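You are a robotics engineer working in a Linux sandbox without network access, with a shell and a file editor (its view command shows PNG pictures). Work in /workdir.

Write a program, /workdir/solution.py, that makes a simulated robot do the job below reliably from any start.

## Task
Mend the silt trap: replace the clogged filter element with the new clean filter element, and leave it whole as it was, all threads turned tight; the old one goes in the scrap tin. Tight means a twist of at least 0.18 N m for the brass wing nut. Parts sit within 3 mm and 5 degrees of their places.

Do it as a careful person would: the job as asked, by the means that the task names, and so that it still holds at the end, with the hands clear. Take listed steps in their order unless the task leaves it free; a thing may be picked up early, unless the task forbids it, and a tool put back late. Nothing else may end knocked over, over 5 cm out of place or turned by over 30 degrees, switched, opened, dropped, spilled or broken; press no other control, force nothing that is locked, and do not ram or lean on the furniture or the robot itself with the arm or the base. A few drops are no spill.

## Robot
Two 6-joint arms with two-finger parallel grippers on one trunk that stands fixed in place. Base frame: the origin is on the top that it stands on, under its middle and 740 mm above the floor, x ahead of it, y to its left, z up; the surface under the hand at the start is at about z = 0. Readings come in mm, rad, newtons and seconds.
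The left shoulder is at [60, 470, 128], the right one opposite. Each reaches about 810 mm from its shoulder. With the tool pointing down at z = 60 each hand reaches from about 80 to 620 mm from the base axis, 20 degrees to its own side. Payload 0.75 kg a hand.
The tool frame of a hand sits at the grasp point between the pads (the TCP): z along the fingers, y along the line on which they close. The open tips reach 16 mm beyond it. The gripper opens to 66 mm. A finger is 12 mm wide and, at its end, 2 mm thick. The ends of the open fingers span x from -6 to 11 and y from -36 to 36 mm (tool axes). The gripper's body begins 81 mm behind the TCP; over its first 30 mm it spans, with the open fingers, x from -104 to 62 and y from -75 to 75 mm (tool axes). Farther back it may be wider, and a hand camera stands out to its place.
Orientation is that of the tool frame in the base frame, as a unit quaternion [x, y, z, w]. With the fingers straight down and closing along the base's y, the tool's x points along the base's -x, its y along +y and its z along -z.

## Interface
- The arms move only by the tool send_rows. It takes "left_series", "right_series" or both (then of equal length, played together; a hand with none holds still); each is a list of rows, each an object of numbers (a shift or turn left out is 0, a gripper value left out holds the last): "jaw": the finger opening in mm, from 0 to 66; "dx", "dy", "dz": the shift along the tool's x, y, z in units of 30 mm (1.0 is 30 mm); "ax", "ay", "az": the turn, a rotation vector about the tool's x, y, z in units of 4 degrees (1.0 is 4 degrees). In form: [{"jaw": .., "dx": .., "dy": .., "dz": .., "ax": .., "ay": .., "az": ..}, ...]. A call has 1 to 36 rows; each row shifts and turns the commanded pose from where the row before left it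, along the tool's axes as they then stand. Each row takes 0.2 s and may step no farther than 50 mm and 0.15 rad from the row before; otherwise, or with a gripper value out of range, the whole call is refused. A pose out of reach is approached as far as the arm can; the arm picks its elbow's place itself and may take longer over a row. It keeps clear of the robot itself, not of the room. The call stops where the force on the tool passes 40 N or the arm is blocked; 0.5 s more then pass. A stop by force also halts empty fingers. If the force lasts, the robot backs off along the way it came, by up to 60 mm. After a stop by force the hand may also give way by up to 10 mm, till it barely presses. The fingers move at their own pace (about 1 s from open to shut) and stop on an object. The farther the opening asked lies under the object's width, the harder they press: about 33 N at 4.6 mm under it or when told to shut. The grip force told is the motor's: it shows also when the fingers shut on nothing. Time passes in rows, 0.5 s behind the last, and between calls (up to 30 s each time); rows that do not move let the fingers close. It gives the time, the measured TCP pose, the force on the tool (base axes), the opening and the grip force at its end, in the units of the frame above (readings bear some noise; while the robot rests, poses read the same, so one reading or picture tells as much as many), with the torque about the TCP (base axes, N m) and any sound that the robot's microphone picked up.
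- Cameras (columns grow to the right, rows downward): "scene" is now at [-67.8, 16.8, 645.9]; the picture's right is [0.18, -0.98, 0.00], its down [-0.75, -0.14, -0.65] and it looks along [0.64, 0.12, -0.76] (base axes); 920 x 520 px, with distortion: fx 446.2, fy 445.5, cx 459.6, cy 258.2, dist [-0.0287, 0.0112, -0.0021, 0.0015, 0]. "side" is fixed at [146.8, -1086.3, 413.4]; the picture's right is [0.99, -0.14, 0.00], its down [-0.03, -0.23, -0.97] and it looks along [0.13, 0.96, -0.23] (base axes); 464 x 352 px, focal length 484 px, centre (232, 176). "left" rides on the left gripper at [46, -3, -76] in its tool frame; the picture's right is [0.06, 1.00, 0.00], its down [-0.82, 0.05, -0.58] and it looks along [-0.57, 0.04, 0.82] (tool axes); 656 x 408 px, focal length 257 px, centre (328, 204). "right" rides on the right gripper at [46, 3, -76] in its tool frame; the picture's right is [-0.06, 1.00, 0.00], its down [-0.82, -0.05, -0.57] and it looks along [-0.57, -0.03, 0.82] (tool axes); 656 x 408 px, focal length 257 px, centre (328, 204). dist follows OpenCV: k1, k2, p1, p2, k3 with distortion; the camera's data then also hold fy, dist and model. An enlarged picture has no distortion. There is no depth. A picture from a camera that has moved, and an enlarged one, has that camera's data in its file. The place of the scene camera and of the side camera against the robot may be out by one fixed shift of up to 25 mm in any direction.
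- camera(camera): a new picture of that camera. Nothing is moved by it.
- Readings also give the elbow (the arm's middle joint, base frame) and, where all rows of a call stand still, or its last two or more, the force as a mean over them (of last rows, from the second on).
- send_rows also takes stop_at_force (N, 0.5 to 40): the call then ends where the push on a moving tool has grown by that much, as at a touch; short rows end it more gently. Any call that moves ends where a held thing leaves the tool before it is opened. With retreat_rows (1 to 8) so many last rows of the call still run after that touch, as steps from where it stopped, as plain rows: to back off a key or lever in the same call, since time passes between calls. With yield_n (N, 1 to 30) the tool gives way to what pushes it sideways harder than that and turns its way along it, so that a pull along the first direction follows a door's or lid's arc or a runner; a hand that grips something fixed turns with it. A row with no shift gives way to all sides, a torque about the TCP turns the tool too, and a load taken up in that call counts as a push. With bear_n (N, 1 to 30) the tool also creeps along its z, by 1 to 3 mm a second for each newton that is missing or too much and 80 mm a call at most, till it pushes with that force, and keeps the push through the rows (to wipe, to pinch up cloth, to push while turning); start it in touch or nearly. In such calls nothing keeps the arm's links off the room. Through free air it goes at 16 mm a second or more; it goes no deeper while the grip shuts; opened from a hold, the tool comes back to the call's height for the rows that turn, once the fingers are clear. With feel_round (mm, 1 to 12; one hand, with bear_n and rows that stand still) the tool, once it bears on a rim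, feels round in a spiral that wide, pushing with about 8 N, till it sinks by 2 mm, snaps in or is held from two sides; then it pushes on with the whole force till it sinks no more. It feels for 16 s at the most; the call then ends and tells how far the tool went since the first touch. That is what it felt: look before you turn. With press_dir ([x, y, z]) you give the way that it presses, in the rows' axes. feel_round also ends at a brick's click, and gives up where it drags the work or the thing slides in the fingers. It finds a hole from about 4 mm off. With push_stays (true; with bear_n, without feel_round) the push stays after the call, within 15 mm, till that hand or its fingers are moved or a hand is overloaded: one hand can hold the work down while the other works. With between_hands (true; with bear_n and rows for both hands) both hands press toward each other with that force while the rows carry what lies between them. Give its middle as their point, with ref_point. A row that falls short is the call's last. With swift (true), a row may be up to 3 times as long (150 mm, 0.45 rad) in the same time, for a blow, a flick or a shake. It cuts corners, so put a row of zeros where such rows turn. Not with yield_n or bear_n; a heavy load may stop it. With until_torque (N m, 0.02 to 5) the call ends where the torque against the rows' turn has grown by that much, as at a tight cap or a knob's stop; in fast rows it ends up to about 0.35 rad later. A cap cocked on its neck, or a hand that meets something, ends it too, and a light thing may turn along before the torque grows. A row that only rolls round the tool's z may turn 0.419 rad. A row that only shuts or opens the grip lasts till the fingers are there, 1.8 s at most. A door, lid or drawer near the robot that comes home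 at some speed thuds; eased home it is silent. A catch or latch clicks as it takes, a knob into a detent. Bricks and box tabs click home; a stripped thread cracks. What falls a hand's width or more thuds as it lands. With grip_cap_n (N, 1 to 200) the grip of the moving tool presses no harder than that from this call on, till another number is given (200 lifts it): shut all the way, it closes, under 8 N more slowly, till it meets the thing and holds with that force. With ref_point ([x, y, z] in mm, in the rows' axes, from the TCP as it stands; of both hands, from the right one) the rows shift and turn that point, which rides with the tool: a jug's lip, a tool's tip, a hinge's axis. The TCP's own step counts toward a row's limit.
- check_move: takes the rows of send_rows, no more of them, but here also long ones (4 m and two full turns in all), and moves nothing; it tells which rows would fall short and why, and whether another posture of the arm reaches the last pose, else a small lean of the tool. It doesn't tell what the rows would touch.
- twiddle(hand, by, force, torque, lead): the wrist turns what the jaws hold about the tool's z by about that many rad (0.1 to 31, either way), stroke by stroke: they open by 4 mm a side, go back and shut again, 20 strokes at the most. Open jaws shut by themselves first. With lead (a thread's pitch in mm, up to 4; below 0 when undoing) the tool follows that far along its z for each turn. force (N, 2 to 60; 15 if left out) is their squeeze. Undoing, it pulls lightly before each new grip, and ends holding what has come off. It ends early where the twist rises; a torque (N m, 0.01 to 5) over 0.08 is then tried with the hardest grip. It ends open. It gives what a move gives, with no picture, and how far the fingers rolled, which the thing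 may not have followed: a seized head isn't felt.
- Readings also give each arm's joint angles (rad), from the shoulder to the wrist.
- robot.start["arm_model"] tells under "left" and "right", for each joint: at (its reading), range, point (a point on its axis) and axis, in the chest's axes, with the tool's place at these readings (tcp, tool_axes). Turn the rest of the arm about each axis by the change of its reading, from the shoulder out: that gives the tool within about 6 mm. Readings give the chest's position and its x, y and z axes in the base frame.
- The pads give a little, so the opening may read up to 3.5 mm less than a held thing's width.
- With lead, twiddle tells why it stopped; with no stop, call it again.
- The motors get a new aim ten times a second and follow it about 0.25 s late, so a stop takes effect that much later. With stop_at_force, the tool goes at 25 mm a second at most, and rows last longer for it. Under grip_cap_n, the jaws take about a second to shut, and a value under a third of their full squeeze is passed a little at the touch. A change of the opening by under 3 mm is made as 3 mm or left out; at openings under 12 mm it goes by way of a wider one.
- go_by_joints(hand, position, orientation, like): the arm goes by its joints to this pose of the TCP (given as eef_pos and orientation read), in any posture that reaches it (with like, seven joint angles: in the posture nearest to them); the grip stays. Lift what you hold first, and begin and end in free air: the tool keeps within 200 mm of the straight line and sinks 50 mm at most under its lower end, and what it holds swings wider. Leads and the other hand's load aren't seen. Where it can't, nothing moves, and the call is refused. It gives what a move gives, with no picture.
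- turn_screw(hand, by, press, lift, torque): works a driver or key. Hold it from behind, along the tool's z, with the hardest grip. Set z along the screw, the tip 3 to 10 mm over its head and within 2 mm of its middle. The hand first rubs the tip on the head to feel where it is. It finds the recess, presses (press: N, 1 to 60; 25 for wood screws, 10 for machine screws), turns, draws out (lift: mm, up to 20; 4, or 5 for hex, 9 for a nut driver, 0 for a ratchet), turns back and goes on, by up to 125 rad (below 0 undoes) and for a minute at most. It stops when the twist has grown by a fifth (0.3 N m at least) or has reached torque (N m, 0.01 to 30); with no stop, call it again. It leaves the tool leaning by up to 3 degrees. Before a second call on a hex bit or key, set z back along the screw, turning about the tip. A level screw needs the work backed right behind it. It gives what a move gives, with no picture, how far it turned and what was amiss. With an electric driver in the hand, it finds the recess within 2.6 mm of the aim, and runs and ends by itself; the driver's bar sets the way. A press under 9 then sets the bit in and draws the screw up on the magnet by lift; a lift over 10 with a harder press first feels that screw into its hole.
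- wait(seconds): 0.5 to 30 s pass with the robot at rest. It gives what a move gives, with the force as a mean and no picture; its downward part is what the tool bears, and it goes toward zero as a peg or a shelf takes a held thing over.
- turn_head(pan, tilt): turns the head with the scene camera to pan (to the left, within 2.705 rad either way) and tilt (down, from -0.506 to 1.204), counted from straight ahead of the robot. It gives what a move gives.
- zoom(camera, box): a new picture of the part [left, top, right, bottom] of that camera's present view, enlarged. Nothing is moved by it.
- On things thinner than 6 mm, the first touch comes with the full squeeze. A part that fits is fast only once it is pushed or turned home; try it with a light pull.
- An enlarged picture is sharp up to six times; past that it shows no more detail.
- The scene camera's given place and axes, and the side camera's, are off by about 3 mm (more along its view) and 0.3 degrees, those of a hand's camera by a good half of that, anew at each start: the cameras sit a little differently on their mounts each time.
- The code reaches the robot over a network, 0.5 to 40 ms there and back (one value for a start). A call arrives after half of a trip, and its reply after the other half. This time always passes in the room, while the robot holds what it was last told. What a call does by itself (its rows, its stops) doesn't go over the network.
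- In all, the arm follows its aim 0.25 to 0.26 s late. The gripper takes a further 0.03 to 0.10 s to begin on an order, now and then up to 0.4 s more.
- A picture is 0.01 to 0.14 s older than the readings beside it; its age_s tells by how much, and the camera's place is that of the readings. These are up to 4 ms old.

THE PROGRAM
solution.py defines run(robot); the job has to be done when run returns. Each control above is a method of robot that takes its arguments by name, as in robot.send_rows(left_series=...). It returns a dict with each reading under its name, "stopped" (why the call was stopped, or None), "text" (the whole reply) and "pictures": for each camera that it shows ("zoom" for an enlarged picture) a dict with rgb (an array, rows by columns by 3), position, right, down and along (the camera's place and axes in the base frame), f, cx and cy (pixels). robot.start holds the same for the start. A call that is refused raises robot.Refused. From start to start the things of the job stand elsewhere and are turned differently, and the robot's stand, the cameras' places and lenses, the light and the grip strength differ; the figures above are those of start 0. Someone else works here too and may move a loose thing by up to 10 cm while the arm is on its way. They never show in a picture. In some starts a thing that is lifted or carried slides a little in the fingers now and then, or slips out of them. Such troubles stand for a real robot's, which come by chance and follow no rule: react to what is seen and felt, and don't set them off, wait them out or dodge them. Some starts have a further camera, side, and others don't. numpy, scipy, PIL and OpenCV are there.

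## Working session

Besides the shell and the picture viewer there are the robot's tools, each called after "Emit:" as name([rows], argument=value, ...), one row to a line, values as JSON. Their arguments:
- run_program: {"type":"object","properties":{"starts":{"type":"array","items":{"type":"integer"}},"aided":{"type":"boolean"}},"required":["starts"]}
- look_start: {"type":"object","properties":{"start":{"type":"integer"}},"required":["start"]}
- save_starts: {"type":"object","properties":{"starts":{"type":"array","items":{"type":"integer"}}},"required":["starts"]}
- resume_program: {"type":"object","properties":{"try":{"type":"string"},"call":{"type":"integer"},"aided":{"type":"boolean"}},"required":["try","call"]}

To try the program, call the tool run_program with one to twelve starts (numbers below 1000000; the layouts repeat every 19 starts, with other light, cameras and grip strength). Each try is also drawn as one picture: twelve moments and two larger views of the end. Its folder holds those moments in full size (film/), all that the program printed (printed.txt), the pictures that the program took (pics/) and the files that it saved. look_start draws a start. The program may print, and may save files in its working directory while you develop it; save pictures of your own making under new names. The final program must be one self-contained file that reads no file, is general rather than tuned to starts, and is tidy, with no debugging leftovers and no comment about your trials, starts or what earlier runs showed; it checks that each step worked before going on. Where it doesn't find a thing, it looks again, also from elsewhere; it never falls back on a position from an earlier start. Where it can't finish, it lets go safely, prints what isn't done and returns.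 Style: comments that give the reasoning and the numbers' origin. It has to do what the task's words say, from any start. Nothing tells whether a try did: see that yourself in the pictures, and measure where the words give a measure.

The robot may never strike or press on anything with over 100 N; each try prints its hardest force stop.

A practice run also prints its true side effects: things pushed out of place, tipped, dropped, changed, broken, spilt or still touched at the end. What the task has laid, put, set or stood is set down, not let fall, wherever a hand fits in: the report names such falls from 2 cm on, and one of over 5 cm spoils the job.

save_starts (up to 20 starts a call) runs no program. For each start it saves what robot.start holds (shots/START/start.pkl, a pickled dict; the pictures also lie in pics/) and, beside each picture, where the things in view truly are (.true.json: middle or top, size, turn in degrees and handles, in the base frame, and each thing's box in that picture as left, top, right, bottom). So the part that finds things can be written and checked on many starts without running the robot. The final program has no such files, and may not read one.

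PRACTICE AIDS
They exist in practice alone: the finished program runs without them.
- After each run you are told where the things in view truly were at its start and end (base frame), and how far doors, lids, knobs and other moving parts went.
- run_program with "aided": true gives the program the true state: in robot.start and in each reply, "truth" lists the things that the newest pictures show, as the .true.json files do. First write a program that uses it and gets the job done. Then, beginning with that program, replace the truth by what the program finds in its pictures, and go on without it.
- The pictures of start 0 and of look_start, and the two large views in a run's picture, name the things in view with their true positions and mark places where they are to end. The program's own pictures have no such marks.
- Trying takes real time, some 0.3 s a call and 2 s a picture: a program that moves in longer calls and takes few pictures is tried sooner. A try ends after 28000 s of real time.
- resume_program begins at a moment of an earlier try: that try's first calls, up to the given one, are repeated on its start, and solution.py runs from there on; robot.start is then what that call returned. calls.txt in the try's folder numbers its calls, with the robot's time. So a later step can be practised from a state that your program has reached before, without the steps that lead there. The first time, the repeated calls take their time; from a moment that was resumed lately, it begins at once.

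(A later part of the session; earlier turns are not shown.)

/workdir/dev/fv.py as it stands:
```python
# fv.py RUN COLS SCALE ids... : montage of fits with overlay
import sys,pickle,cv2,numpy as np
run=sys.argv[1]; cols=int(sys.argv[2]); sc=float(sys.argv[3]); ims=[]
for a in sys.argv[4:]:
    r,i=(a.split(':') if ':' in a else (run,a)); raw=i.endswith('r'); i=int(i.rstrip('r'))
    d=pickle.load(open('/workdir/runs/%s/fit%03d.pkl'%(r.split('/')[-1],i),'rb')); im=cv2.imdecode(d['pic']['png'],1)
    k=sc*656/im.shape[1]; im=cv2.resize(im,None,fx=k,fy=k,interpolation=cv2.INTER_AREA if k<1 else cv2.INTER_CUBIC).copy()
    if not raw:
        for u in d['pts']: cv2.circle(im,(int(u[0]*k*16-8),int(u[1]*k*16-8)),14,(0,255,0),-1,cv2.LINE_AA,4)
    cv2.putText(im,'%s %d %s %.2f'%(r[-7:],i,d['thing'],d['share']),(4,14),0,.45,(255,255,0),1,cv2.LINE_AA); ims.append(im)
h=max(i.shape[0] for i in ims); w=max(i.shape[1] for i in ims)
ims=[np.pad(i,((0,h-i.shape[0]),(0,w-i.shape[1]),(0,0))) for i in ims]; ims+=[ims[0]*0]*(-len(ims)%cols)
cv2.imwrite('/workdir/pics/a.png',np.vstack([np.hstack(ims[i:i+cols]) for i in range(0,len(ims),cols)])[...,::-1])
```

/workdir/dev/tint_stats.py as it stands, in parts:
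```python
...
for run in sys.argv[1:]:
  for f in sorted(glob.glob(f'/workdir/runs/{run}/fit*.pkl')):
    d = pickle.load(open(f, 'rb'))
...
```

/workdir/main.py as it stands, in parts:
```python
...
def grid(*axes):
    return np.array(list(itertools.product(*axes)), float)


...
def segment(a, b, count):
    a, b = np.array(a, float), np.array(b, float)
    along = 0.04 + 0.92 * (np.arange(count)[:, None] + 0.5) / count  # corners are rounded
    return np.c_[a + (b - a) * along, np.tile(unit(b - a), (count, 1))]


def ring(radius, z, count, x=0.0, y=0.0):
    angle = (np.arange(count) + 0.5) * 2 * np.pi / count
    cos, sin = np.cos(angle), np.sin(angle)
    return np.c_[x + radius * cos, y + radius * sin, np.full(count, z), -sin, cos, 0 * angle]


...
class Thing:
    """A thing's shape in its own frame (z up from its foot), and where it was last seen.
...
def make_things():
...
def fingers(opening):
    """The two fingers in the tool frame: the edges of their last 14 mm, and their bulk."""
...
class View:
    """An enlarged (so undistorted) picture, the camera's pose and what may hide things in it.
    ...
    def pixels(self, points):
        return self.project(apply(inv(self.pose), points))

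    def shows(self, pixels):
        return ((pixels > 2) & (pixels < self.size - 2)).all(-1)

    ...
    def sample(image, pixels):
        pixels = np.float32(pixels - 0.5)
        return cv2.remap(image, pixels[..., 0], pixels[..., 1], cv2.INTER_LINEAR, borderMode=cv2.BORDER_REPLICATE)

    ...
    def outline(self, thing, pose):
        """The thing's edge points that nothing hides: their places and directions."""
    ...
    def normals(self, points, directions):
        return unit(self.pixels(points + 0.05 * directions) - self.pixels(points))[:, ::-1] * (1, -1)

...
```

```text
truly, at the end (base frame, mm): clean filter element middle [285.0, -70.0, 78.0], turned 3.0 degrees; silt trap bowl middle [286.0, -71.0, 90.0], turned -90.0 degrees; brass wing nut middle [285.0, -70.0, 141.0], turned 58.0 degrees; clogged filter element middle [318.0, -260.0, 42.0], turned -90.0 degrees; scrap tin top [320.0, -260.0, 13.0], turned -90.0 degrees; scrap tin middle [320.0, -260.0, 24.0], turned -90.0 degrees; jar of marmalade middle [610.0, -550.0, 170.0], turned 170.0 degrees; silt trap head middle [285.0, -70.0, 80.0], turned -90.0 degrees; jar of rosella jam middle [710.0, -550.0, 170.0], turned 170.0 degrees
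0.02 F [0.0, 0.2, 0.0] w 26.6
      roll -3.71 -> -2.00 Tz 0.06 F [0.6, 0.1, 1.4] w 26.9
  fit 095 [545 t=985] right wing nut f744 0.88 mid [284.2 -66.1 140. ] up [0.001, -0.001, 1.0] yaw 81.4 moved [ 0.1  0.1 -0.6] 1.0s | err [-0.8  3.9 -1. ] tyaw 171.0 ttilt 0
      roll -0.30 -> 1.63 Tz 0.03 F [4.1, 6.9, 3.0] w 27.2
   [550 t=997] STOP/TEXT stopped in row 19 (right hand): the torque grew by the amount asked; the commanded pose is now the measured one {'right': ([289.4, -72.0, 154.4], 26.6)}
      roll -3.63 -> -0.63 Tz 0.00 F [-4.6, -7.2, -3.8] w 26.6
      roll -0.04 -> -0.66 Tz 0.14 F [1.4, 1.1, 2.0] w 27.2
      roll -0.04 -> -0.69 Tz 0.22 F [-3.7, -5.5, 0.4] w 27.4
      roll -0.04 -> -0.73 Tz 0.21 F [2.9, 6.4, 5.8] w 27.4
      roll -0.04 -> -0.76 Tz 0.25 F [0.2, -0.4, 0.4] w 27.4
      roll -0.04 -> -0.80 Tz 0.27 F [3.1, 6.3, 5.8] w 27.4
      roll -0.04 -> -0.84 Tz 0.36 F [0.0, -0.9, -1.3] w 27.7
      roll -0.04 -> -0.88 Tz 0.34 F [1.4, 4.6, 5.2] w 27.7
      roll -0.04 -> -0.92 Tz 0.37 F [0.2, -2.1, -0.2] w 27.7
      roll -0.04 -> -0.96 Tz 0.35 F [2.8, 4.5, 5.4] w 27.7
      roll -0.04 -> -0.99 Tz 0.45 F [-2.5, -5.4, -3.5] w 28.0
  fit 096 [563 t=1010] right wing nut f701 0.79 mid [283.9 -65.5 139.7] up [0.001, 0.0, 1.0] yaw -32.0 moved [-0.3  0.6 -0.3] 1.1s | err [-1.1  4.5 -1.3] tyaw 58.0 ttilt 0
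      go r [285. -67. 194.] trims 0 miss [-0.8 -1.3 -2.7] [-0.1  0.1 -0. ] F [-1.9, -4.4, -3.6] w 57.7
Done: tighten the wing nut.
[564 t=1014] look_round
[564 t=1014] cross right [ 290. -447.  250.]/-0
      go r [284. -68. 250.] trims 0 miss [-1.4 -1.3 -2.9] [-0.3  0.1  0.2] F [-4.5, -8.5, -7.6] w 57.7
      go r [ 290. -447.  250.] trims 0 miss [-0.3  1.3 -0.4] [-0.1  0.4 -0.1] F [0.0, -0.4, 0.0] w 57.7
  fit 097 [568 t=1022] scene scrap tin f2622 0.93 mid [ 317.  -255.3   25.8] up [-0.002, 0.001, 1.0] yaw -0.2 moved [-2.2  0.8 -0.5] 0.2s | err [-3.   4.7  1.8] tyaw -90.0 ttilt 0
  fit 098 [570 t=1023] scene wing nut f2632 0.87 mid [284.8 -65.9 140.1] up [0.001, -0.0, 1.0] yaw -32.8 moved [ 0.9 -0.4  0.4] 0.3s | err [-0.2  4.1 -0.9] tyaw 58.0 ttilt 0
  fit 099 [572 t=1024] scene bowl f2630 0.83 mid [285.4 -66.5  89.9] up [0.001, -0.001, 1.0] yaw -0.2 moved [0.4 0.2 0.4] 0.2s | err [-0.6  4.5 -0.1] tyaw -90.0 ttilt 0
  fit 100 [574 t=1026] scene clogged element f2617 0.70 mid [ 317.6 -256.2   40.4] up [0.001, 0.001, 1.0] yaw 0.4 moved [-1.9 -0.7 -1.1] 0.2s | err [-0.4  3.8 -1.6] tyaw -90.0 ttilt 0
The trap is mended.
END t=1026 calls 574 fits 100

start 15: the program ran to its end; ended at 448 s after 278 calls; force stops 0; side effects: none; picture: runs/021_start15/film.png
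truly, at the start (base frame, mm): clean filter element middle [146.0, 208.0, 22.0], turned 86.0 degrees; silt trap bowl middle [285.0, 30.0, 90.0], turned -90.0 degrees; brass wing nut middle [285.0, 30.0, 141.0], turned -90.0 degrees; scrap tin top [320.0, -160.0, 13.0], turned -90.0 degrees; silt trap head middle [285.0, 30.0, 80.0], turned -90.0 degrees; scrap tin middle [320.0, -160.0, 24.0], turned -90.0 degrees; silt trap board middle [340.0, 50.0, 5.0], turned -90.0 degrees; silt trap leaflet middle [685.0, 44.0, 133.0], turned -89.0 degrees
truly, at the end (base frame, mm): clean filter element middle [54.0, 247.0, 22.0], turned -145.0 degrees; silt trap bowl middle [285.0, 30.0, 90.0], turned -90.0 degrees; brass wing nut middle [285.0, 30.0, 141.0], turned -90.0 degrees; scrap tin top [320.0, -160.0, 13.0], turned -90.0 degrees; jar of marmalade middle [610.0, -450.0, 170.0], turned 170.0 degrees; scrap tin middle [320.0, -160.0, 24.0], turned -90.0 degrees; uncapped honey frame middle [600.0, -695.0, 220.0], turned 0.0 degrees; jar of rosella jam middle [710.0, -450.0, 170.0], turned 170.0 degrees
.5 2.  0. ] tyaw -90.0 ttilt 0
  fit 078 [255 t=415] scene clean element f2291 0.62 mid [ 57.9 249.5  22.4] up [-0.565, 0.825, -0.002] yaw 124.4 moved [-0.3 -0.2  0.7] 0.2s | err [3.9 2.5 0.4] tyaw -145.0 ttilt 90
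[255 t=415] pick left clean element [-6.  0. 29.]/180
[256 t=417] cross left [ 58. 250.  82.]/-56 1
      go l [ 58. 250. 251.] trims 0 miss [-0.9  0.7  1. ] [-0.2  0.2  0. ] F [0.6, 2.6, -4.6] w 66.0
      go l [ 58. 250.  82.] trims 0 miss [ 0.8 -1.6  0.4] [-0.3  0.2 -0.3] F [1.5, 0.0, 1.3] w 66.0
  fit 079 [260 t=426] left clean element f438 0.35 mid [ 54.1 246.5  18.3] up [-0.582, 0.813, -0.001] yaw 125.6 moved [-4.1 -3.2 -3.3] 1.5s | err [ 0.1 -0.5 -3.7] tyaw -145.0 ttilt 90
Looking again: the clean element is not where it was.
[260 t=426] free_hands
      go l [ 58. 250. 123.] trims 0 miss [-0.8  0.7 -2.5] [ 0.6 -0.   0.1] F [0.1, 1.4, -5.2] w 66.0
      go r [ 288. -435.  266.] trims 0 miss [-0.1  1.   0.3] [-0.1 -0.1  0. ] F [-0.8, -1.5, -1.8] w 66.0
[264 t=432] look_round
[264 t=432] cross left [290. 446. 250.]/-0
      go l [ 57. 250. 250.] trims 0 miss [-0.7  0.1 -1.5] [ 0.4 -0.1 -0.2] F [0.1, 3.0, -6.4] w 66.0
      go l [290. 446. 250.] trims 0 miss [-1.1 -1.1  2.5] [ 0.  -0.5 -0.5] F [-1.0, -1.3, -1.9] w 66.0
  fit 080 [268 t=440] scene scrap tin f2353 0.92 mid [ 319.6 -157.8   26. ] up [-0.007, 0.001, 1.0] yaw -0.3 moved [-1.2  0.6  1.6] 0.2s | err [-0.4  2.2  2. ] tyaw -90.0 ttilt 0
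  fit 081 [270 t=442] scene wing nut f2357 0.88 mid [287.3  31.8 140.9] up [0.001, -0.0, 1.0] yaw 0.1 moved [ 0.  -0.1 -0.1] 0.3s | err [ 2.3  1.8 -0.1] tyaw -90.0 ttilt 0
  fit 082 [272 t=443] scene bowl f2357 0.67 mid [287.5  32.   90. ] up [0.001, -0.001, 1.0] yaw 0.8 moved [ 0.2  0.1 -0. ] 0.2s | err [ 2.5  2.  -0. ] tyaw -90.0 ttilt 0
  fit 083 [274 t=444] scene clean element f2291 0.63 mid [ 57.9 249.5  22.4] up [-0.565, 0.825, -0.002] yaw 124.4 moved [-0.3 -0.2  0.8] 0.2s | err [3.9 2.5 0.4] tyaw -145.0 ttilt 90
[274 t=444] free_hands
      go l [289. 446. 253.] trims 0 miss [-0.3  0.1  0.1] [0. 0. 0.] F [-1.1, 1.4, -4.7] w 66.0
      go r [ 288. -434.  268.] trims 0 miss [-0.   0.9  0.2] [-0.1 -0.   0.1] F [-0.2, -1.1, -2.9] w 66.0
Giving up: too much has gone wrong. Not done: bring the clean element within reach; take off the wing nut; take off the bowl; take off the pressure disc; put the clogged element in the tin; fit the clean element; fit the pressure disc; fit the bowl; fit the wing nut; tighten the wing nut.
END t=448 calls 278 fits 83

start 16: the program ran to its end; ended at 996 s after 584 calls; force stops 0; side effects: none; picture: runs/021_start16/film.png
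truly, at the start (base frame, mm): clean filter element middle [258.0, 128.0, 38.0], turned 102.0 degrees; silt trap bowl middle [285.0, -70.0, 90.0], turned -90.0 degrees; brass wing nut middle [285.0, -70.0, 141.0], turned -90.0 degrees; scrap tin top [320.0, -260.0, 13.0], turned -90.0 degrees; silt trap head middle [285.0, -70.0, 80.0], turned -90.0 degrees; silt trap board middle [340.0, -50.0, 5.0], turned -90.0 degrees; scrap tin middle [320.0, -260.0, 24.0], turned -90.0 degrees; jar of marmalade middle [610.0, -550.0, 170.0], turned 170.0 degrees; silt trap leaflet middle [677.0, -22.0, 133.0], turned -97.0 degrees
truly, at the end (base frame, mm): clean filter element middle [284.0, -70.0, 78.0], turned 103.0 degrees; silt trap bowl middle [285.0, -70.0, 90.0], turned -90.0 degrees; brass wing nut middle [285.0, -70.0, 141.0], turned 60.0 degrees; clogged filter element middle [318.0, -260.0, 42.0], turned -90.0 degrees; scrap tin top [320.0, -260.0, 13.0], turned -90.0 degrees; scrap tin middle [320.0, -260.0, 24.0], turned -90.0 degrees; jar of marmalade middle [610.0, -550.0, 170.0], turned 170.0 degrees; jar of rosella jam middle [710.0, -550.0, 170.0], turned 170.0 degrees; silt trap head middle [285.0, -70.0, 80.0], turned -90.0 degrees
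 1.8 -1.1] tyaw -6.0 ttilt 0
      roll -0.30 -> 1.69 Tz 0.01 F [5.7, 8.7, 2.9] w 27.1
      roll -3.68 -> -1.99 Tz 0.04 F [5.6, 7.3, 2.9] w 27.6
  fit 096 [556 t=956] right wing nut f745 0.83 mid [285.7 -67.9 140.4] up [0.001, -0.001, 1.0] yaw 85.3 moved [-0.1  0.2 -0.5] 1.1s | err [ 0.7  2.1 -0.6] tyaw 175.0 ttilt 0
      roll -0.30 -> 1.70 Tz 0.01 F [-3.9, -7.5, -5.4] w 26.7
   [561 t=969] STOP/TEXT stopped in row 19 (right hand): the torque grew by the amount asked; the commanded pose is now the measured one {'right': ([288.3, -72.9, 154.8], 26.7)}
      roll -3.70 -> -0.64 Tz -0.02 F [-4.4, -6.8, -3.9] w 26.7
      roll -0.04 -> -0.66 Tz 0.14 F [-1.3, -4.1, -2.4] w 26.9
      roll -0.04 -> -0.69 Tz 0.17 F [-5.0, -9.7, -8.1] w 27.6
      roll -0.04 -> -0.73 Tz 0.23 F [1.6, 3.3, 3.3] w 27.6
      roll -0.04 -> -0.77 Tz 0.21 F [4.6, 6.2, 5.7] w 27.6
      roll -0.04 -> -0.81 Tz 0.29 F [-1.4, -3.0, -1.1] w 27.6
      roll -0.04 -> -0.86 Tz 0.33 F [-1.3, -5.5, -3.0] w 27.6
      roll -0.04 -> -0.88 Tz 0.31 F [2.1, 3.2, 4.0] w 27.6
      roll -0.04 -> -0.92 Tz 0.36 F [-1.2, -3.0, -0.2] w 27.8
      roll -0.04 -> -0.96 Tz 0.39 F [5.1, 8.1, 8.3] w 28.1
  fit 097 [573 t=981] right wing nut f716 0.80 mid [285.8 -67.3 140. ] up [0.001, 0.0, 1.0] yaw -30.3 moved [ 0.1  0.7 -0.4] 1.0s | err [ 0.8  2.7 -1. ] tyaw 60.0 ttilt 0
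      go r [286. -69. 195.] trims 0 miss [-0.5 -0.9 -4.6] [-0.1  0.1  0.1] F [-1.0, -2.5, -3.3] w 57.7
Done: tighten the wing nut.
[574 t=984] look_round
[574 t=984] cross right [ 290. -447.  250.]/-0
      go r [286. -70. 250.] trims 0 miss [-1.5 -2.8  0.4] [-0.1 -0.  -0.2] F [-5.1, -11.7, -8.0] w 57.7
      go r [ 290. -447.  250.] trims 0 miss [ 2.8  1.4 -1.2] [0.  0.3 0.2] F [0.2, 0.1, -1.5] w 57.7
  fit 098 [578 t=992] scene scrap tin f2078 0.96 mid [ 318.2 -256.7   26.5] up [-0.001, 0.002, 1.0] yaw -0.2 moved [-1.6  0.7  0.3] 0.2s | err [-1.8  3.3  2.5] tyaw -90.0 ttilt 0
  fit 099 [580 t=993] scene wing nut f2088 0.83 mid [286.3 -67.4 140. ] up [0.001, -0.0, 1.0] yaw -30.8 moved [ 0.5 -0.2 -0. ] 0.3s | err [ 1.3  2.6 -1. ] tyaw 60.0 ttilt 0
  fit 100 [582 t=994] scene bowl f2086 0.75 mid [286.4 -67.6  89.6] up [0.001, -0.001, 1.0] yaw -0.4 moved [ 0.5  0.5 -0.1] 0.2s | err [ 1.4  2.4 -0.4] tyaw -90.0 ttilt 0
  fit 101 [584 t=996] scene clogged element f2080 0.77 mid [ 319.7 -258.1   40.1] up [0.002, 0.001, 1.0] yaw 0.5 moved [-0.9 -0.8 -1.1] 0.2s | err [ 1.7  1.9 -1.9] tyaw -90.0 ttilt 0
The trap is mended.
END t=996 calls 584 fits 101
```

```bash
cd /workdir && for s in 2 3 7 8 9 10 11 12 13 14 15 16; do echo "== $s"; grep -n "Looking\|STOP" runs/021_start$s/printed.txt | grep -v "torque grew" | sed 's/; the commanded pose is now the measured one//' | cut -c1-170 | awk -F: '{k=$2 $3; if (k!=p) print; p=k}' | head -12; done
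```

```text
== 2
229:Looking again: the pressure disc is not where it was.
248:Looking again: the pressure disc can't be gripped where it is.
== 3
234:Looking again: the clogged element is not where it was.
259:Looking again: the clean element is not where it was.
277:Looking again: the clean element can't be gripped where it is.
== 7
== 8
259:Looking again: the right arm has no clear way.
306:Looking again: the scrap tin is not where it was.
357:Looking again: the clogged element is not where it was.
406:Looking again: the scrap tin is not where it was.
== 9
== 10
== 11
271:Looking again: the pressure disc is not where it was.
== 12
== 13
64:   [51 t=116] STOP/TEXT stopped in row 7 (left hand): the held thing left the tool {'left': ([169.7, 33.5, 92.1], 0.0)}
65:Looking again: the left arm stopped: stopped in row 7 (left hand): the held thing left the tool.
== 14
== 15
58:Looking again: the clean element is not where it was.
== 16
```

```bash
cd /workdir && show(){ sed -n "$2,$3p" runs/021_start$1/printed.txt | grep -v "^      go\|cross " | sed 's/up \[[^]]*\] //; s/moved \[[^]]*\] //' | cut -c1-150; echo; }; show 2 222 249; show 3 226 278; show 11 262 290; show 13 58 82; show 15 46 60
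```

```text
[328 t=583] put_on pressure disc
[328 t=583] pick right pressure disc [ 3.  0. 19.]/1
  fit 061 [334 t=591] right pressure disc f543 0.00 mid [ 411.2 -108.7   15.5] yaw -0.7 0.2s | err [-17.8 -92.7  -0.5] tyaw -87.0 ttilt 0
Looking again: the pressure disc is not where it was.
[334 t=591] free_hands
[338 t=597] look_round
  fit 062 [342 t=606] scene scrap tin f2320 0.94 mid [ 315.4 -259.6   27.1] yaw 0.4 0.2s | err [-4.6  0.4  3.1] tyaw -90.0 ttilt 0
  fit 063 [344 t=607] scene wing nut f2306 0.87 mid [ 121.9 -161.5    9.7] yaw 31.5 0.3s | err [-3.1 -1.5 -0.3] tyaw 121.0 ttilt 0
  fit 064 [346 t=609] scene bowl f2300 0.75 mid [ 142.9 -250.3   41.9] yaw -0.7 0.2s | err [-3.1 -1.3  0.9] tyaw -90.0 ttilt 0
  fit 065 [348 t=610] scene pressure disc f2331 0.00 mid [ 411.2 -108.7   15.5] yaw -0.7 0.2s | err [-17.8 -92.7  -0.5] tyaw -87.0 ttilt 0
[348 t=610] find pressure disc
  fit 066 [351 t=611] scene pressure disc f2333 0.20 mid [281.7 -71.1 106.7] yaw -0.6 0.3s | err [-147.3  -55.1   90.7] tyaw -87.0 ttilt 0
  fit 067 [352 t=611] scene pressure disc f2329 0.00 mid [ 411.2 -108.7   26.4] yaw -108.0 1.5s | err [-17.8 -92.7  10.4] tyaw -87.0 ttilt 0
  fit 068 [353 t=611] scene pressure disc f2329 0.83 mid [426.1 -16.5  15.2] yaw 0.0 1.4s | err [-2.9 -0.5 -0.8] tyaw -87.0 ttilt 0
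  fit 069 [355 t=616] scene clogged element f2322 0.68 mid [ 316.7 -258.9   41.6] yaw -2.1 0.2s | err [-2.3 -0.9 -0.4] tyaw -90.0 ttilt 0
  fit 070 [357 t=617] scene clean element f2333 0.71 mid [282.6 -70.6  77.4] yaw 118.3 0.2s | err [-3.4 -1.6 -0.6] tyaw -19.0 ttilt 0
[357 t=617] put_on pressure disc
Looking again: the pressure disc can't be gripped where it is.
[357 t=617] free_hands

  fit 060 [345 t=605] right clogged element f466 0.46 mid [ 324.4 -164.    72.5] yaw 0.3 0.5s | err [ 6.4 -4.  10.5] tyaw -89.0 ttilt 1
[349 t=612] let_go right
  fit 061 [352 t=616] right clogged element f630 0.26 mid [ 319.4 -163.3   48.4] yaw -0.0 0.1s | err [ 1.4 -4.3  6.4] tyaw -90.0 ttilt 0
Looking again: the clogged element is not where it was.
[352 t=616] free_hands
[356 t=620] look_round
  fit 062 [360 t=628] scene scrap tin f2544 0.38 mid [ 323.6 -162.5   27.8] yaw 1.0 0.2s | err [ 3.6 -2.5  3.8] tyaw -90.0 ttilt 0
[360 t=628] find scrap tin
  fit 063 [363 t=629] scene scrap tin f1622 0.62 mid [ 326.8 -163.2   23.7] yaw 0.3 0.7s | err [ 6.8 -3.2 -0.3] tyaw -90.0 ttilt 0
  fit 064 [365 t=631] scene wing nut f2510 0.92 mid [138.7 137.8   8. ] yaw 0.0 0.3s | err [ 4.7 -3.2 -2. ] tyaw 90.0 ttilt 0
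  fit 065 [367 t=632] scene bowl f2529 0.78 mid [240.5 189.3  48.2] yaw 0.2 0.2s | err [ 4.5 -1.7 -1.8] tyaw -90.0 ttilt 0
  fit 066 [369 t=634] scene pressure disc f2491 0.85 mid [119.5 226.2   5.7] yaw -0.1 0.1s | err [ 3.5 -2.8 -1.3] tyaw -92.0 ttilt 0
  fit 067 [371 t=635] scene clogged element f2546 0.47 mid [ 320.9 -160.    46.6] yaw -0.0 0.2s | err [ 2.9 -1.   4.6] tyaw -90.0 ttilt 0
[371 t=635] find clogged element
  fit 068 [374 t=636] scene clogged element f2548 0.09 mid [289.4  27.5  83.6] yaw 0.1 0.3s
  fit 069 [375 t=636] scene clogged element f2374 0.80 mid [ 324.2 -161.6   42. ] yaw -1.1 1.9s | err [ 6.2 -2.6 -0. ] tyaw -90.0 ttilt 0
  fit 070 [377 t=639] scene clean element f2524 0.88 mid [131.9  38.4  27. ] yaw -119.9 0.1s | err [ 4.9 -2.6 -2. ] tyaw -143.0 ttilt 0
[377 t=639] put_on clean element
[377 t=639] pick left clean element [-1.  2. 54.]/120
  fit 071 [382 t=650] left clean element f466 0.10 mid [137.6  10.1  27.2] yaw -119.9 0.2s | err [26.6 36.1 -1.8] tyaw -143.0 ttilt 0
Looking again: the clean element is not where it was.
[382 t=650] free_hands
[386 t=654] look_round
  fit 072 [390 t=663] scene scrap tin f2544 0.82 mid [ 327.9 -163.5   22.6] yaw 0.3 0.3s | err [ 7.9 -3.5 -1.4] tyaw -90.0 ttilt 0
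  fit 073 [392 t=665] scene wing nut f2510 0.92 mid [138.7 137.7   8. ] yaw 0.1 0.3s | err [ 4.7 -3.3 -2. ] tyaw 90.0 ttilt 0
  fit 074 [394 t=666] scene bowl f2529 0.79 mid [240.5 189.3  48.2] yaw 0.2 0.2s | err [ 4.5 -1.7 -1.8] tyaw -90.0 ttilt 0
  fit 075 [396 t=667] scene pressure disc f2491 0.85 mid [119.5 226.2   5.7] yaw -0.1 0.2s | err [ 3.5 -2.8 -1.3] tyaw -92.0 ttilt 0
  fit 076 [398 t=668] scene clogged element f2544 0.78 mid [ 324.6 -161.7   41.4] yaw -1.1 0.1s | err [ 6.6 -2.7 -0.6] tyaw -90.0 ttilt 0
  fit 077 [400 t=670] scene clean element f2524 0.00 mid [131.3  41.3  26.8] yaw -119.9 0.1s | err [20.3 67.3 -2.2] tyaw -143.0 ttilt 0
[400 t=670] find clean element
  fit 078 [403 t=671] scene clean element f2548 0.07 mid [289.4  27.4  86.1] yaw 0.1 0.3s | err [178.4  53.4  57.1] tyaw -143.0 ttilt 0
  fit 079 [404 t=671] scene clean element f2016 0.29 mid [133.   21.3  21.5] yaw -88.7 2.4s | err [22.  47.3 -7.5] tyaw -143.0 ttilt 0
  fit 080 [405 t=671] scene clean element f1996 0.90 mid [116.2 -29.   29. ] yaw -2.7 2.3s | err [ 5.2 -3.  -0. ] tyaw -143.0 ttilt 0
Looking again: the clean element can't be gripped where it is.
[405 t=671] free_hands

  fit 068 [391 t=695] left clean element f619 0.89 mid [285.7  30.   77.1] yaw -119.6 0.1s | err [ 1.7  0.  -0.9] tyaw -75.0 ttilt 0
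Done: fit the clean element.
[391 t=695] put_on pressure disc
[391 t=695] pick left pressure disc [ 3. -0. 19.]/-0
  fit 069 [397 t=706] left pressure disc f515 0.04 mid [138.8 270.9   6.6] yaw 0.4 0.2s | err [ -6.2 -31.1  -0.4] tyaw -92.0 ttilt 0
Looking again: the pressure disc is not where it was.
[397 t=706] free_hands
[401 t=711] look_round
  fit 070 [405 t=718] scene scrap tin f2298 0.79 mid [ 321.4 -159.3   25.3] yaw -0.1 0.3s | err [1.4 0.7 1.3] tyaw -90.0 ttilt 0
  fit 071 [407 t=720] scene wing nut f2276 0.89 mid [139.5 150.1   8.4] yaw -0.1 0.3s | err [ 1.5  1.1 -1.6] tyaw 90.0 ttilt 0
  fit 072 [409 t=721] scene bowl f2290 0.71 mid [240.9 189.4  48.5] yaw 0.3 0.2s | err [ 1.9  1.4 -1.5] tyaw -90.0 ttilt 0
  fit 073 [411 t=722] scene pressure disc f2257 0.00 mid [119.4 238.4   6.2] yaw 0.4 0.1s | err [-25.6 -63.6  -0.8] tyaw -92.0 ttilt 0
[411 t=722] find pressure disc
  fit 074 [414 t=724] scene pressure disc f2301 0.16 mid [286.   30.9 123.9] yaw 0.2 0.3s
  fit 075 [415 t=724] scene pressure disc f2257 0.14 mid [135.7 274.8  17.4] yaw 135.6 1.6s | err [ -9.3 -27.2  10.4] tyaw -92.0 ttilt 0
  fit 076 [416 t=724] scene pressure disc f2257 0.84 mid [145.8 302.2   6.2] yaw 0.1 1.4s | err [ 0.8  0.2 -0.8] tyaw -92.0 ttilt 0
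  fit 077 [418 t=728] scene clogged element f2296 0.74 mid [ 321.9 -159.6   40.4] yaw -0.2 0.2s | err [ 2.9  0.4 -1.6] tyaw -90.0 ttilt 0
  fit 078 [420 t=730] scene clean element f2298 0.71 mid [285.6  30.5  77.4] yaw -119.5 0.2s | err [ 1.6  0.5 -0.6] tyaw -75.0 ttilt 0
[420 t=730] put_on pressure disc
[420 t=730] pick left pressure disc [ 3. -0. 19.]/-0

  fit 018 [50 t=114] left clean element f471 0.89 mid [197.5 136.   66.3] yaw -2.9 0.5s | err [ 1.5  2.  -1.7] tyaw -43.0 ttilt 0
[50 t=114] set_down left [140. -60.   0.]/-63
   [51 t=116] STOP/TEXT stopped in row 7 (left hand): the held thing left the tool; the commanded pose is now the measured one {'left': ([169.7, 33.5,
Looking again: the left arm stopped: stopped in row 7 (left hand): the held thing left the tool; the commanded pose is now the measured one.
[51 t=116] free_hands
[55 t=123] look_round
  fit 019 [59 t=132] scene scrap tin f2434 0.94 mid [ 316.5 -253.6   25.6] yaw -0.1 0.2s | err [-3.5  6.4  1.6] tyaw -90.0 ttilt 0
  fit 020 [61 t=133] scene wing nut f2443 0.88 mid [283.3 -64.2 140.9] yaw 0.2 0.3s | err [-1.7  5.8 -0.1] tyaw -90.0 ttilt 0
  fit 021 [63 t=134] scene bowl f2443 0.79 mid [283.3 -64.1  90.1] yaw 0.9 0.2s | err [-1.7  5.9  0.1] tyaw -90.0 ttilt 0
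  fit 022 [65 t=136] scene clean element f2434 0.03 mid [168.9  35.2  66. ] yaw -33.8 0.2s | err [ 16.9 -75.8  44. ] tyaw -126.0 ttilt 90
[65 t=136] find clean element
  fit 023 [68 t=137] scene clean element f2441 0.27 mid [283.  -64.2 108.8] yaw 0.9 0.3s | err [ 131.  -175.2   86.8] tyaw -126.0 ttilt 90
  fit 024 [69 t=137] scene clean element f2123 0.21 mid [165.6  60.1  21.5] yaw 112.1 2.9s | err [ 13.6 -50.9  -0.5] tyaw -126.0 ttilt 90
  fit 025 [70 t=137] scene clean element f2436 0.59 mid [ 588.4 -102.1   21.5] yaw 86.3 1.4s | err [ 436.4 -213.1   -0.5] tyaw -126.0 ttilt 90
  fit 026 [71 t=137] scene clean element f2427 0.21 mid [ 594.4 -195.5   21.5] yaw -105.8 1.5s | err [ 442.4 -306.5   -0.5] tyaw -126.0 ttilt 90
  fit 027 [72 t=137] scene clean element f2431 0.35 mid [ 598.2 -152.5   21.5] yaw -98.9 1.5s | err [ 446.2 -263.5   -0.5] tyaw -126.0 ttilt 90

  fit 014 [31 t=84] scene board f386 0.98 mid [342.5  51.3  -1.3] yaw -0.3 2.5s
[31 t=84] find scrap tin
  fit 015 [34 t=88] scene scrap tin f1651 0.68 mid [ 320.8 -158.5   24.4] yaw -0.3 0.7s | err [0.8 1.5 0.4] tyaw -90.0 ttilt 0
[34 t=88] find clean element
  fit 016 [37 t=90] scene clean element f2006 0.70 mid [148.7 210.4  21.6] yaw 175.6 1.8s | err [ 2.7  2.4 -0.4] tyaw 86.0 ttilt 90
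[37 t=90] pick left clean element [-6.  0. 29.]/180
  fit 017 [42 t=102] left clean element f415 0.08 mid [141.2 231.5  21.6] yaw -171.4 1.1s | err [ 87.2 -15.5  -0.4] tyaw -145.0 ttilt 90
Looking again: the clean element is not where it was.
[42 t=102] free_hands
```

```bash
cd /workdir && show(){ sed -n "$2,$3p" runs/021_start$1/printed.txt | grep -v "^      go" | sed 's/up \[[^]]*\] //; s/moved \[[^]]*\] //' | cut -c1-150; echo; }; grep "scrap tin" runs/021_start8/printed.txt | head -3 | cut -c1-200; show 8 243 358
```

```text
[31 t=86] find scrap tin
  fit 015 [34 t=90] scene scrap tin f1608 0.57 mid [ 328.7 -212.5   24.2] up [0.001, 0.001, 1.0] yaw 0.1 moved [ 0.7 11.5  0.2] 0.7s | err [ 8.7 -2.5  0.2] tyaw -90.0 ttilt 0
  fit 016 [35 t=90] scene scrap tin f1797 0.50 mid [ 411.8 -304.6   24. ] up [-0.0, 0.0, 1.0] yaw 0.1 moved [  3.8 -36.6   0. ] 0.7s | err [ 91.8 -94.6   0. ] tyaw -90.0 ttilt 0
[362 t=654] let_go right
  fit 068 [365 t=658] right pressure disc f795 0.71 mid [293.6 -22.1 113.8] yaw -0.7 0.2s | err [ 8.6 -2.1 -0.2] tyaw -90.0 ttilt 0
Done: fit the pressure disc.
[365 t=658] put_on bowl
[365 t=658] pick right bowl [ 3.  0. 78.]/0
[366 t=659] cross right [ 153. -200.  133.]/0 1
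  fit 069 [371 t=667] right bowl f452 0.79 mid [ 150.  -199.5   41.3] yaw -0.3 0.3s | err [ 9.  -0.5  0.3] tyaw -90.0 ttilt 0
  fit 070 [380 t=680] right bowl f409 0.90 mid [ 150.  -199.9   61. ] yaw -0.3 0.6s | err [ 8.  -0.9  0. ] tyaw -90.0 ttilt 0
[380 t=680] cross right [297. -22. 250.]/0 0
Looking again: the right arm has no clear way.
[380 t=680] free_hands
  fit 071 [383 t=685] right bowl f440 0.87 mid [ 150.2 -200.3   90.2] yaw -0.4 0.6s | err [ 8.2 -1.3  0.2] tyaw -90.0 ttilt 0
[383 t=685] set_down right [ 150. -200.    0.]/-0
[383 t=685] cross right [ 154. -200.  117.]/-0 1
  fit 072 [386 t=688] right bowl f440 0.88 mid [ 150.1 -199.4   71.7] yaw -0.4 0.6s | err [ 8.1 -0.4  0.7] tyaw -90.0 ttilt 1
[391 t=696] let_go right
  fit 073 [394 t=701] right bowl f564 0.73 mid [ 149.5 -199.7   41.2] yaw -0.7 0.2s | err [ 8.5 -0.7  0.2] tyaw -90.0 ttilt 0
[398 t=706] look_round
[398 t=706] cross right [ 290. -447.  250.]/-0
  fit 074 [402 t=713] scene scrap tin f2458 0.42 mid [ 326.  -211.6   26.1] yaw 2.4 0.2s | err [ 6.  -1.6  2.1] tyaw -90.0 ttilt 0
[402 t=713] find scrap tin
  fit 075 [405 t=714] scene scrap tin f1599 0.47 mid [ 330.  -212.6   24. ] yaw 0.1 0.7s | err [10.  -2.6 -0. ] tyaw -90.0 ttilt 0
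  fit 076 [406 t=714] scene scrap tin f1787 0.51 mid [ 411.8 -304.6   24. ] yaw 0.1 0.7s | err [ 91.8 -94.6   0. ] tyaw -90.0 ttilt 0
  fit 077 [407 t=714] scene scrap tin f1764 0.31 mid [ 411.5 -199.1   24. ] yaw 0.2 0.7s | err [91.5 10.9  0. ] tyaw -90.0 ttilt 0
  fit 078 [408 t=714] scene scrap tin f1556 0.30 mid [273.1 -95.8  24. ] yaw 0.0 0.7s | err [-46.9 114.2  -0. ] tyaw -90.0 ttilt 0
  fit 079 [409 t=714] scene scrap tin f1400 0.19 mid [ 272.5 -205.6   24. ] yaw 0.0 0.6s | err [-47.5   4.4   0. ] tyaw -90.0 ttilt 0
  fit 080 [411 t=719] scene wing nut f2437 0.90 mid [ 131.  -111.6    9.6] yaw 30.6 0.3s | err [ 9.  -2.6 -0.4] tyaw 120.0 ttilt 0
  fit 081 [413 t=720] scene bowl f2432 0.73 mid [ 150.1 -201.    41.8] yaw -0.5 0.2s | err [ 9.1 -2.   0.8] tyaw -90.0 ttilt 0
  fit 082 [415 t=722] scene pressure disc f2463 0.73 mid [293.3 -22.2 113.6] yaw -0.7 0.2s | err [ 8.3 -2.2 -0.4] tyaw -90.0 ttilt 0
  fit 083 [417 t=723] scene clogged element f2453 0.78 mid [ 327.  -212.9   41.4] yaw -0.3 0.1s | err [ 9.  -1.9 -0.6] tyaw -90.0 ttilt 0
  fit 084 [419 t=724] scene clean element f2465 0.83 mid [292.9 -21.7  77. ] yaw 3.8 0.1s | err [ 6.9 -1.7 -1. ] tyaw 79.0 ttilt 0
[419 t=724] scrap clogged element
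[419 t=724] pick right clogged element [ 3.  0. 54.]/0
[420 t=725] cross right [ 329. -212.  122.]/-0 1
  fit 085 [423 t=731] right clogged element f466 0.88 mid [ 326.1 -212.4   42. ] yaw -0.3 0.2s | err [ 8.1 -1.4 -0. ] tyaw -90.0 ttilt 0
  fit 086 [433 t=746] right clogged element f466 0.76 mid [ 326.5 -214.1   71.2] yaw -0.3 0.6s | err [ 8.5 -1.1 -0.8] tyaw -90.0 ttilt 0
[433 t=746] cross right [ 375. -305.  163.]/0 0
  fit 087 [436 t=750] right scrap tin f419 0.26 mid [ 411.8 -312.9   24.1] yaw -0.3 0.3s | err [  91.8 -102.9    0.1] tyaw -90.0 ttilt 0
Looking again: the scrap tin is not where it was.
[436 t=750] free_hands
  fit 088 [441 t=757] right clogged element f467 0.77 mid [ 373.4 -303.5  170.7] yaw -0.6 0.6s | err [ 8.4 -2.5 -0.3] tyaw -90.0 ttilt 0
[441 t=757] set_down right [ 250. -190.    9.]/-0
[441 t=757] cross right [ 253. -190.   92.]/-0 1
  fit 089 [445 t=764] right clogged element f468 0.72 mid [ 248.9 -190.6   68.8] yaw -0.6 0.5s | err [ 8.9 -0.6 -0.2] tyaw -90.0 ttilt 0
[450 t=773] let_go right
  fit 090 [453 t=777] right clogged element f634 0.16 mid [ 252.3 -199.1   36.7] yaw -0.5 0.1s | err [ 20.3 -11.1   5.7] tyaw -89.0 ttilt 90
[457 t=782] look_round
[457 t=782] cross right [ 290. -447.  250.]/-0
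  fit 091 [461 t=789] scene scrap tin f2449 0.50 mid [ 411.8 -304.6   24. ] yaw 0.1 0.3s | err [ 70.8 -90.6   0. ] tyaw -92.0 ttilt 0
  fit 092 [463 t=790] scene wing nut f2437 0.91 mid [ 131.  -111.6    9.5] yaw 30.7 0.2s | err [ 9.  -2.6 -0.5] tyaw 120.0 ttilt 0
  fit 093 [465 t=792] scene bowl f2432 0.71 mid [ 150.1 -201.    41.8] yaw -0.5 0.1s | err [ 9.1 -2.   0.8] tyaw -90.0 ttilt 0
  fit 094 [467 t=793] scene pressure disc f2463 0.72 mid [293.3 -22.2 113.6] yaw -0.7 0.1s | err [ 8.3 -2.2 -0.4] tyaw -90.0 ttilt 0
  fit 095 [469 t=794] scene clogged element f2451 0.14 mid [ 253.5 -189.6   38.6] yaw -0.5 0.1s | err [21.5 -1.6  7.6] tyaw -89.0 ttilt 90
[469 t=794] find clogged element
  fit 096 [472 t=795] scene clogged element f2461 0.75 mid [293.  -21.7  76.6] yaw -0.3 0.3s
  fit 097 [473 t=795] scene clogged element f2197 0.70 mid [ 240.1 -189.8   30.5] yaw -179.4 2.2s | err [ 8.1 -1.8 -0.5] tyaw -89.0 ttilt 90
  fit 098 [475 t=799] scene clean element f2465 0.83 mid [292.9 -21.7  77. ] yaw 3.8 0.1s | err [ 6.9 -1.7 -1. ] tyaw 79.0 ttilt 0
[475 t=799] scrap clogged element
[475 t=799] pick right clogged element [-6.  0. 29.]/180
[476 t=800] cross right [ 240. -190.   91.]/1 1
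  fit 099 [480 t=809] right clogged element f414 0.58 mid [ 239.6 -188.9   31.1] yaw -179.5 1.1s | err [ 7.6 -0.9  0.1] tyaw -89.0 ttilt 90
  fit 100 [489 t=823] right clogged element f376 0.66 mid [ 239.9 -188.8   60.4] yaw -179.5 0.5s | err [ 7.9 -0.8 -0.6] tyaw -89.0 ttilt 90
[489 t=823] set_down right [ 225. -176.   30.]/-30
[489 t=823] cross right [ 251. -190.   67.]/150 1
  fit 101 [494 t=834] right clogged element f395 0.55 mid [ 250.8 -189.9   61.7] yaw -30.1 0.6s | err [ 7.8 -0.9 -0.3] tyaw 60.0 ttilt 90
[499 t=842] let_go right
  fit 102 [502 t=847] right clogged element f542 0.47 mid [ 249.6 -191.4   30.8] yaw -30.2 0.4s | err [ 7.6 -1.4 -0.2] tyaw 60.0 ttilt 90
Looking again: the clogged element is not where it was.
[502 t=847] free_hands
```

```bash
cd /workdir && sed -n 82,96p runs/021_start13/printed.txt | grep -v "^      go\|cross " | sed 's/up \[[^]]*\] //; s/moved \[[^]]*\] //' | cut -c1-150; python3 dev/fv.py 021_start15 3 0.8 79 79r 83 021_start3:60 021_start3:60r 021_start3:61 021_start8:75 021_start8:76 021_start13:25 021_start8:102 021_start8:101 021_start10:99
```

```text
  fit 027 [72 t=137] scene clean element f2431 0.35 mid [ 598.2 -152.5   21.5] yaw -98.9 1.5s | err [ 446.2 -263.5   -0.5] tyaw -126.0 ttilt 90
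  fit 028 [73 t=137] scene clean element f2431 0.58 mid [596.2 -46.2  21.5] yaw -99.1 1.7s | err [ 444.2 -157.2   -0.5] tyaw -126.0 ttilt 90
  fit 029 [74 t=137] scene clean element f2088 0.64 mid [150.4 117.3  21.5] yaw 143.6 2.4s | err [-1.6  6.3 -0.5] tyaw -126.0 ttilt 90
[74 t=137] pick left clean element [-6.  0. 29.]/180
  fit 030 [79 t=159] left clean element f423 0.75 mid [153.8 113.3  20.9] yaw 144.5 1.5s | err [ 1.8  2.3 -1.1] tyaw -126.0 ttilt 90
  fit 031 [82 t=163] left clean element f583 0.75 mid [153.9 113.5  20.9] yaw 144.5 0.3s | err [ 1.9  2.5 -1.1] tyaw -126.0 ttilt 90
  fit 032 [92 t=177] left clean element f392 0.73 mid [154.3 113.2  50.5] yaw 144.8 0.6s | err [ 1.3  2.2 -0.5] tyaw -138.0 ttilt 90
[92 t=177] set_down left [269. 100.  30.]/-180
```

View /workdir/pics/a.png

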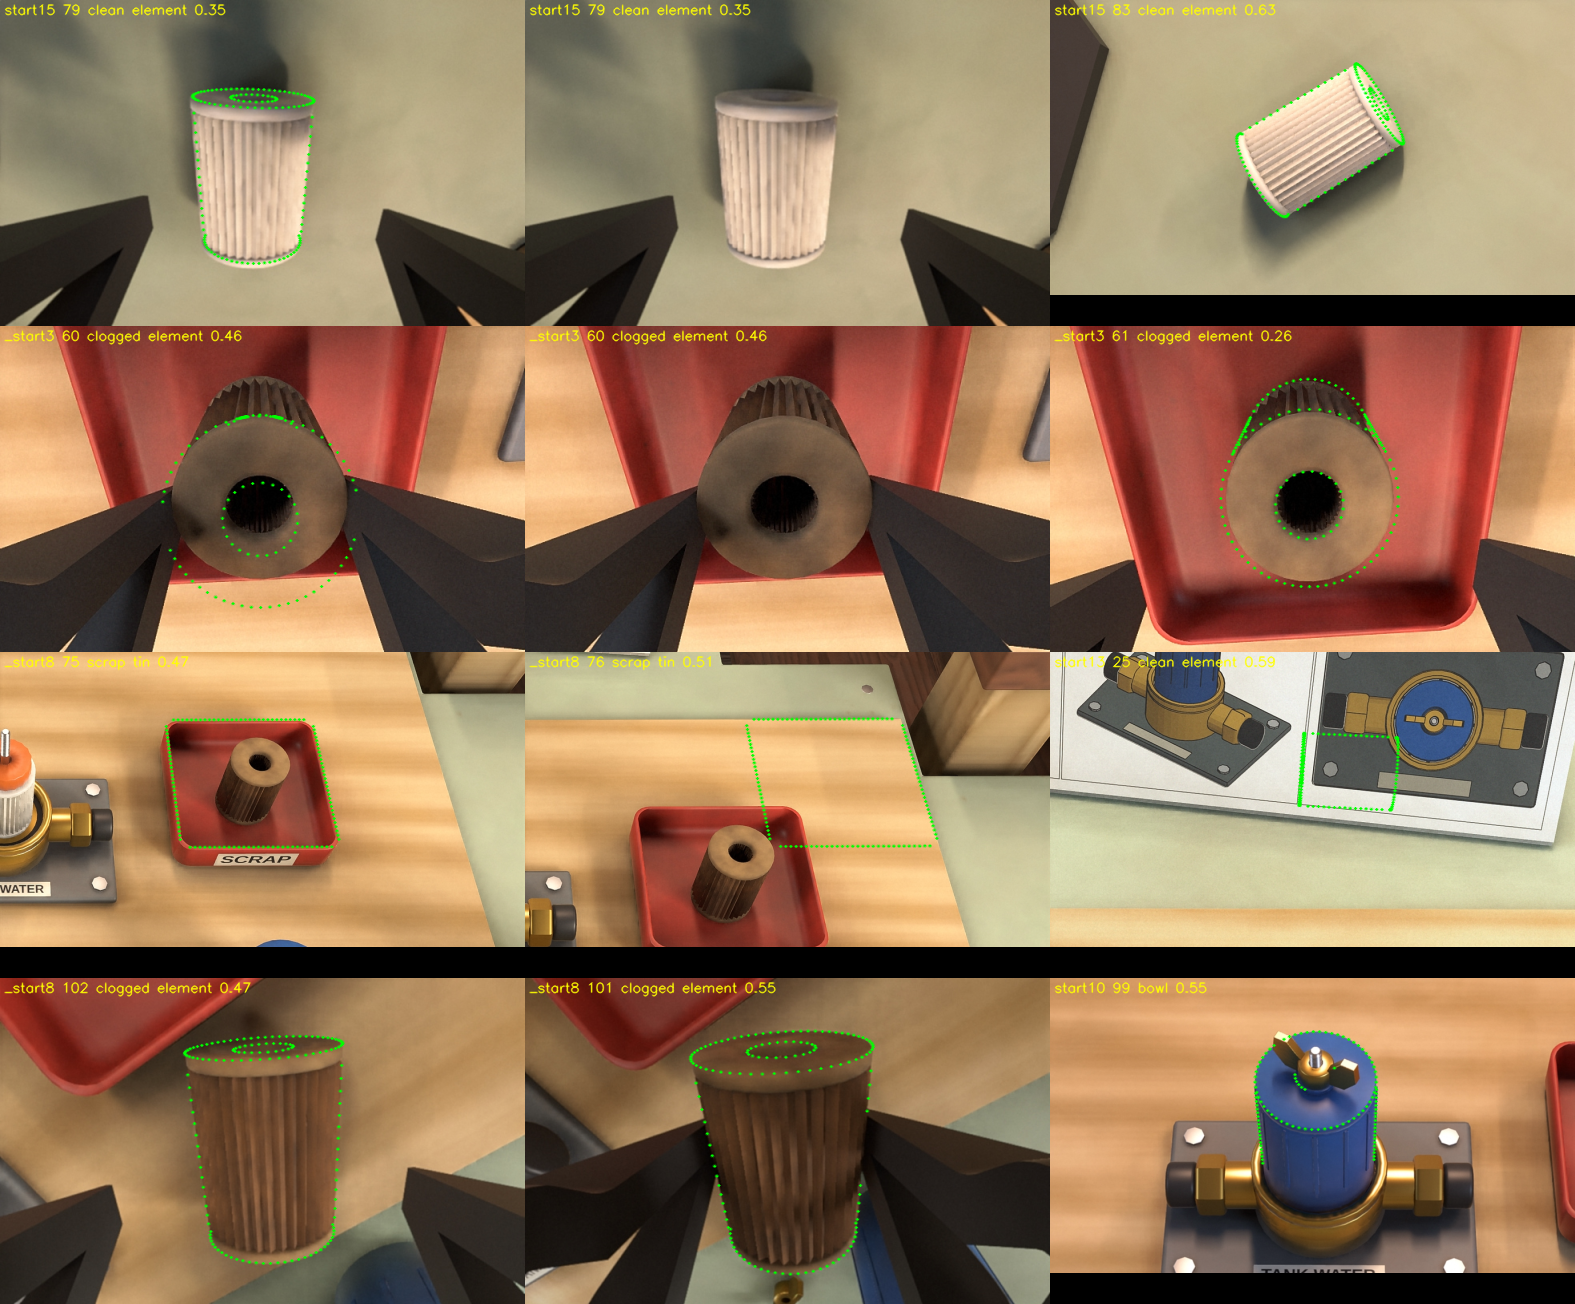

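```bash
cd /workdir && cat > dev/saved.py <<'EOF'
import sys, glob, pickle, collections, numpy as np, cv2
sys.path.insert(0, '/workdir')
import main as M
np.set_printoptions(precision=2, suppress=True, linewidth=200)
things = M.make_things()
byname = {t.name: t for k, t in things.items() if k != 'closed'}
TN = {"clean element": "clean filter element", "clogged element": "clogged filter element", "pressure disc": "pressure disc",
      "bowl": "silt trap bowl", "wing nut": "brass wing nut", "scrap tin": "scrap tin", "trap": "silt trap head", "board": "silt trap board"}
def load(f):
    if not f.endswith('.pkl'): r, i = f.split(':'); f = '/workdir/runs/%s/fit%03d.pkl' % (r, int(i))
    d = pickle.load(open(f, 'rb')); d['file'] = f[14:-4].replace('/fit', ':'); return d
def view(d):
    pic = dict(d['pic']); pic['rgb'] = cv2.imdecode(pic['png'], 1)
    scr = [(byname[n], byname[n].solid, p) if n else (None, M.fingers(d['widths'][d['cam']])[1], p) for n, p in d['screens']]
    tool = [p for n, p in d['screens'] if n is None]
    return M.View(pic, d['view'], scr, tool[0] if tool else None)
def each(*runs, want=lambda d: True):
    for run in runs:
        for f in sorted(glob.glob(f'/workdir/runs/{run}/fit*.pkl')):
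            d = load(f)
            if want(d): yield d
def truth(d):
    t = [t for t in d['truth'] or [] if t['name'] == TN.get(d['thing']) and 'centre' in t]
    return t[0] if t else None
def strength(v, thing, pose, lines):
    t = M.Thing('x', 0, 0, [lines], thing.solid)
    p, dr = v.outline(t, pose)
    scr = v.screens
    if len(p) < 5: return np.nan
    px, n = v.pixels(p), v.normals(p, dr); ok = v.shows(px)
    if ok.sum() < 5: return np.nan
    a, b = v.sample(v.lab, (px + 0.5 * n)[None]), v.sample(v.lab, (px - 0.5 * n)[None])
    g = np.linalg.norm(a - b, axis=2)[0][ok]
    return (g / (g + 3)).mean()
EOF
cat > dev/m1.py <<'EOF'
from saved import *
import matplotlib; matplotlib.use('Agg'); import matplotlib.pyplot as plt
fig, ax = plt.subplots(2, 3, figsize=(15, 8))
ds = list(each('021_start3', '021_start11', '021_start13', '020_start5', '020_start6', '021_start8', want=lambda d: 'element' in d['thing'] and d['share'] > 0.66 and abs(d['pose'][2, 2]) < 0.3))
print(len(ds))
zs = np.arange(-2, 60.1, 0.25); acc = []
for d in ds[:30]:
    v = view(d); th = byname[d['thing']]; v.screens = [s for s in v.screens if s[0] is not th]
    acc.append([strength(v, th, d['pose'], M.ring(21.5, z, 60)) for z in zs])
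ax[0, 0].plot(zs, np.nanmean(acc, 0)); ax[0, 0].set_title('element ring z'); ax[0,0].grid()
ds = list(each('021_*', '020_*', want=lambda d: 'tin' in d['thing'] and d['share'] > 0.6 and d['doubt'][2] < 2))
print(len(ds))
hs = np.arange(54, 64, 0.25); zs = np.arange(-2, 34, 1.0)
for k, (side, name) in enumerate([((1, 0), 'far'), ((-1, 0), 'near'), ((0, 1), 'left'), ((0, -1), 'right')]):
    acc = []
    for d in ds[:10]:
        v = view(d); v.screens = []; t = truth(d); 
        none = M.Thing('n', 0, 0, [np.zeros((1, 6))])
        s = np.array(side); o = s[::-1]
        acc.append([[strength(v, none, d['pose'], M.segment((*(h * s - 45 * o), z), (*(h * s + 45 * o), z), 20)) for h in hs] for z in zs])
    a = ax.flat[k + 1]; a.imshow(np.nanmean(acc, 0), origin='lower', extent=(hs[0], hs[-1], zs[0], zs[-1]), aspect='auto'); a.set_title(name)
ax[1, 2].imshow(cv2.imdecode(ds[3]['pic']['png'], 1)[100:450, 250:680])
print([t for t in ds[0]['truth'] if 'tin' in t['name']])
plt.tight_layout(); plt.savefig('/workdir/pics/a.png', dpi=90)
EOF
cd dev && python3 m1.py
```

```text
Traceback (most recent call last):
  File "/workdir/dev/m1.py", line 2, in <module>
    import matplotlib; matplotlib.use('Agg'); import matplotlib.pyplot as plt
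    ^^^^^^^^^^^^^^^^^
ModuleNotFoundError: No module named 'matplotlib'
```

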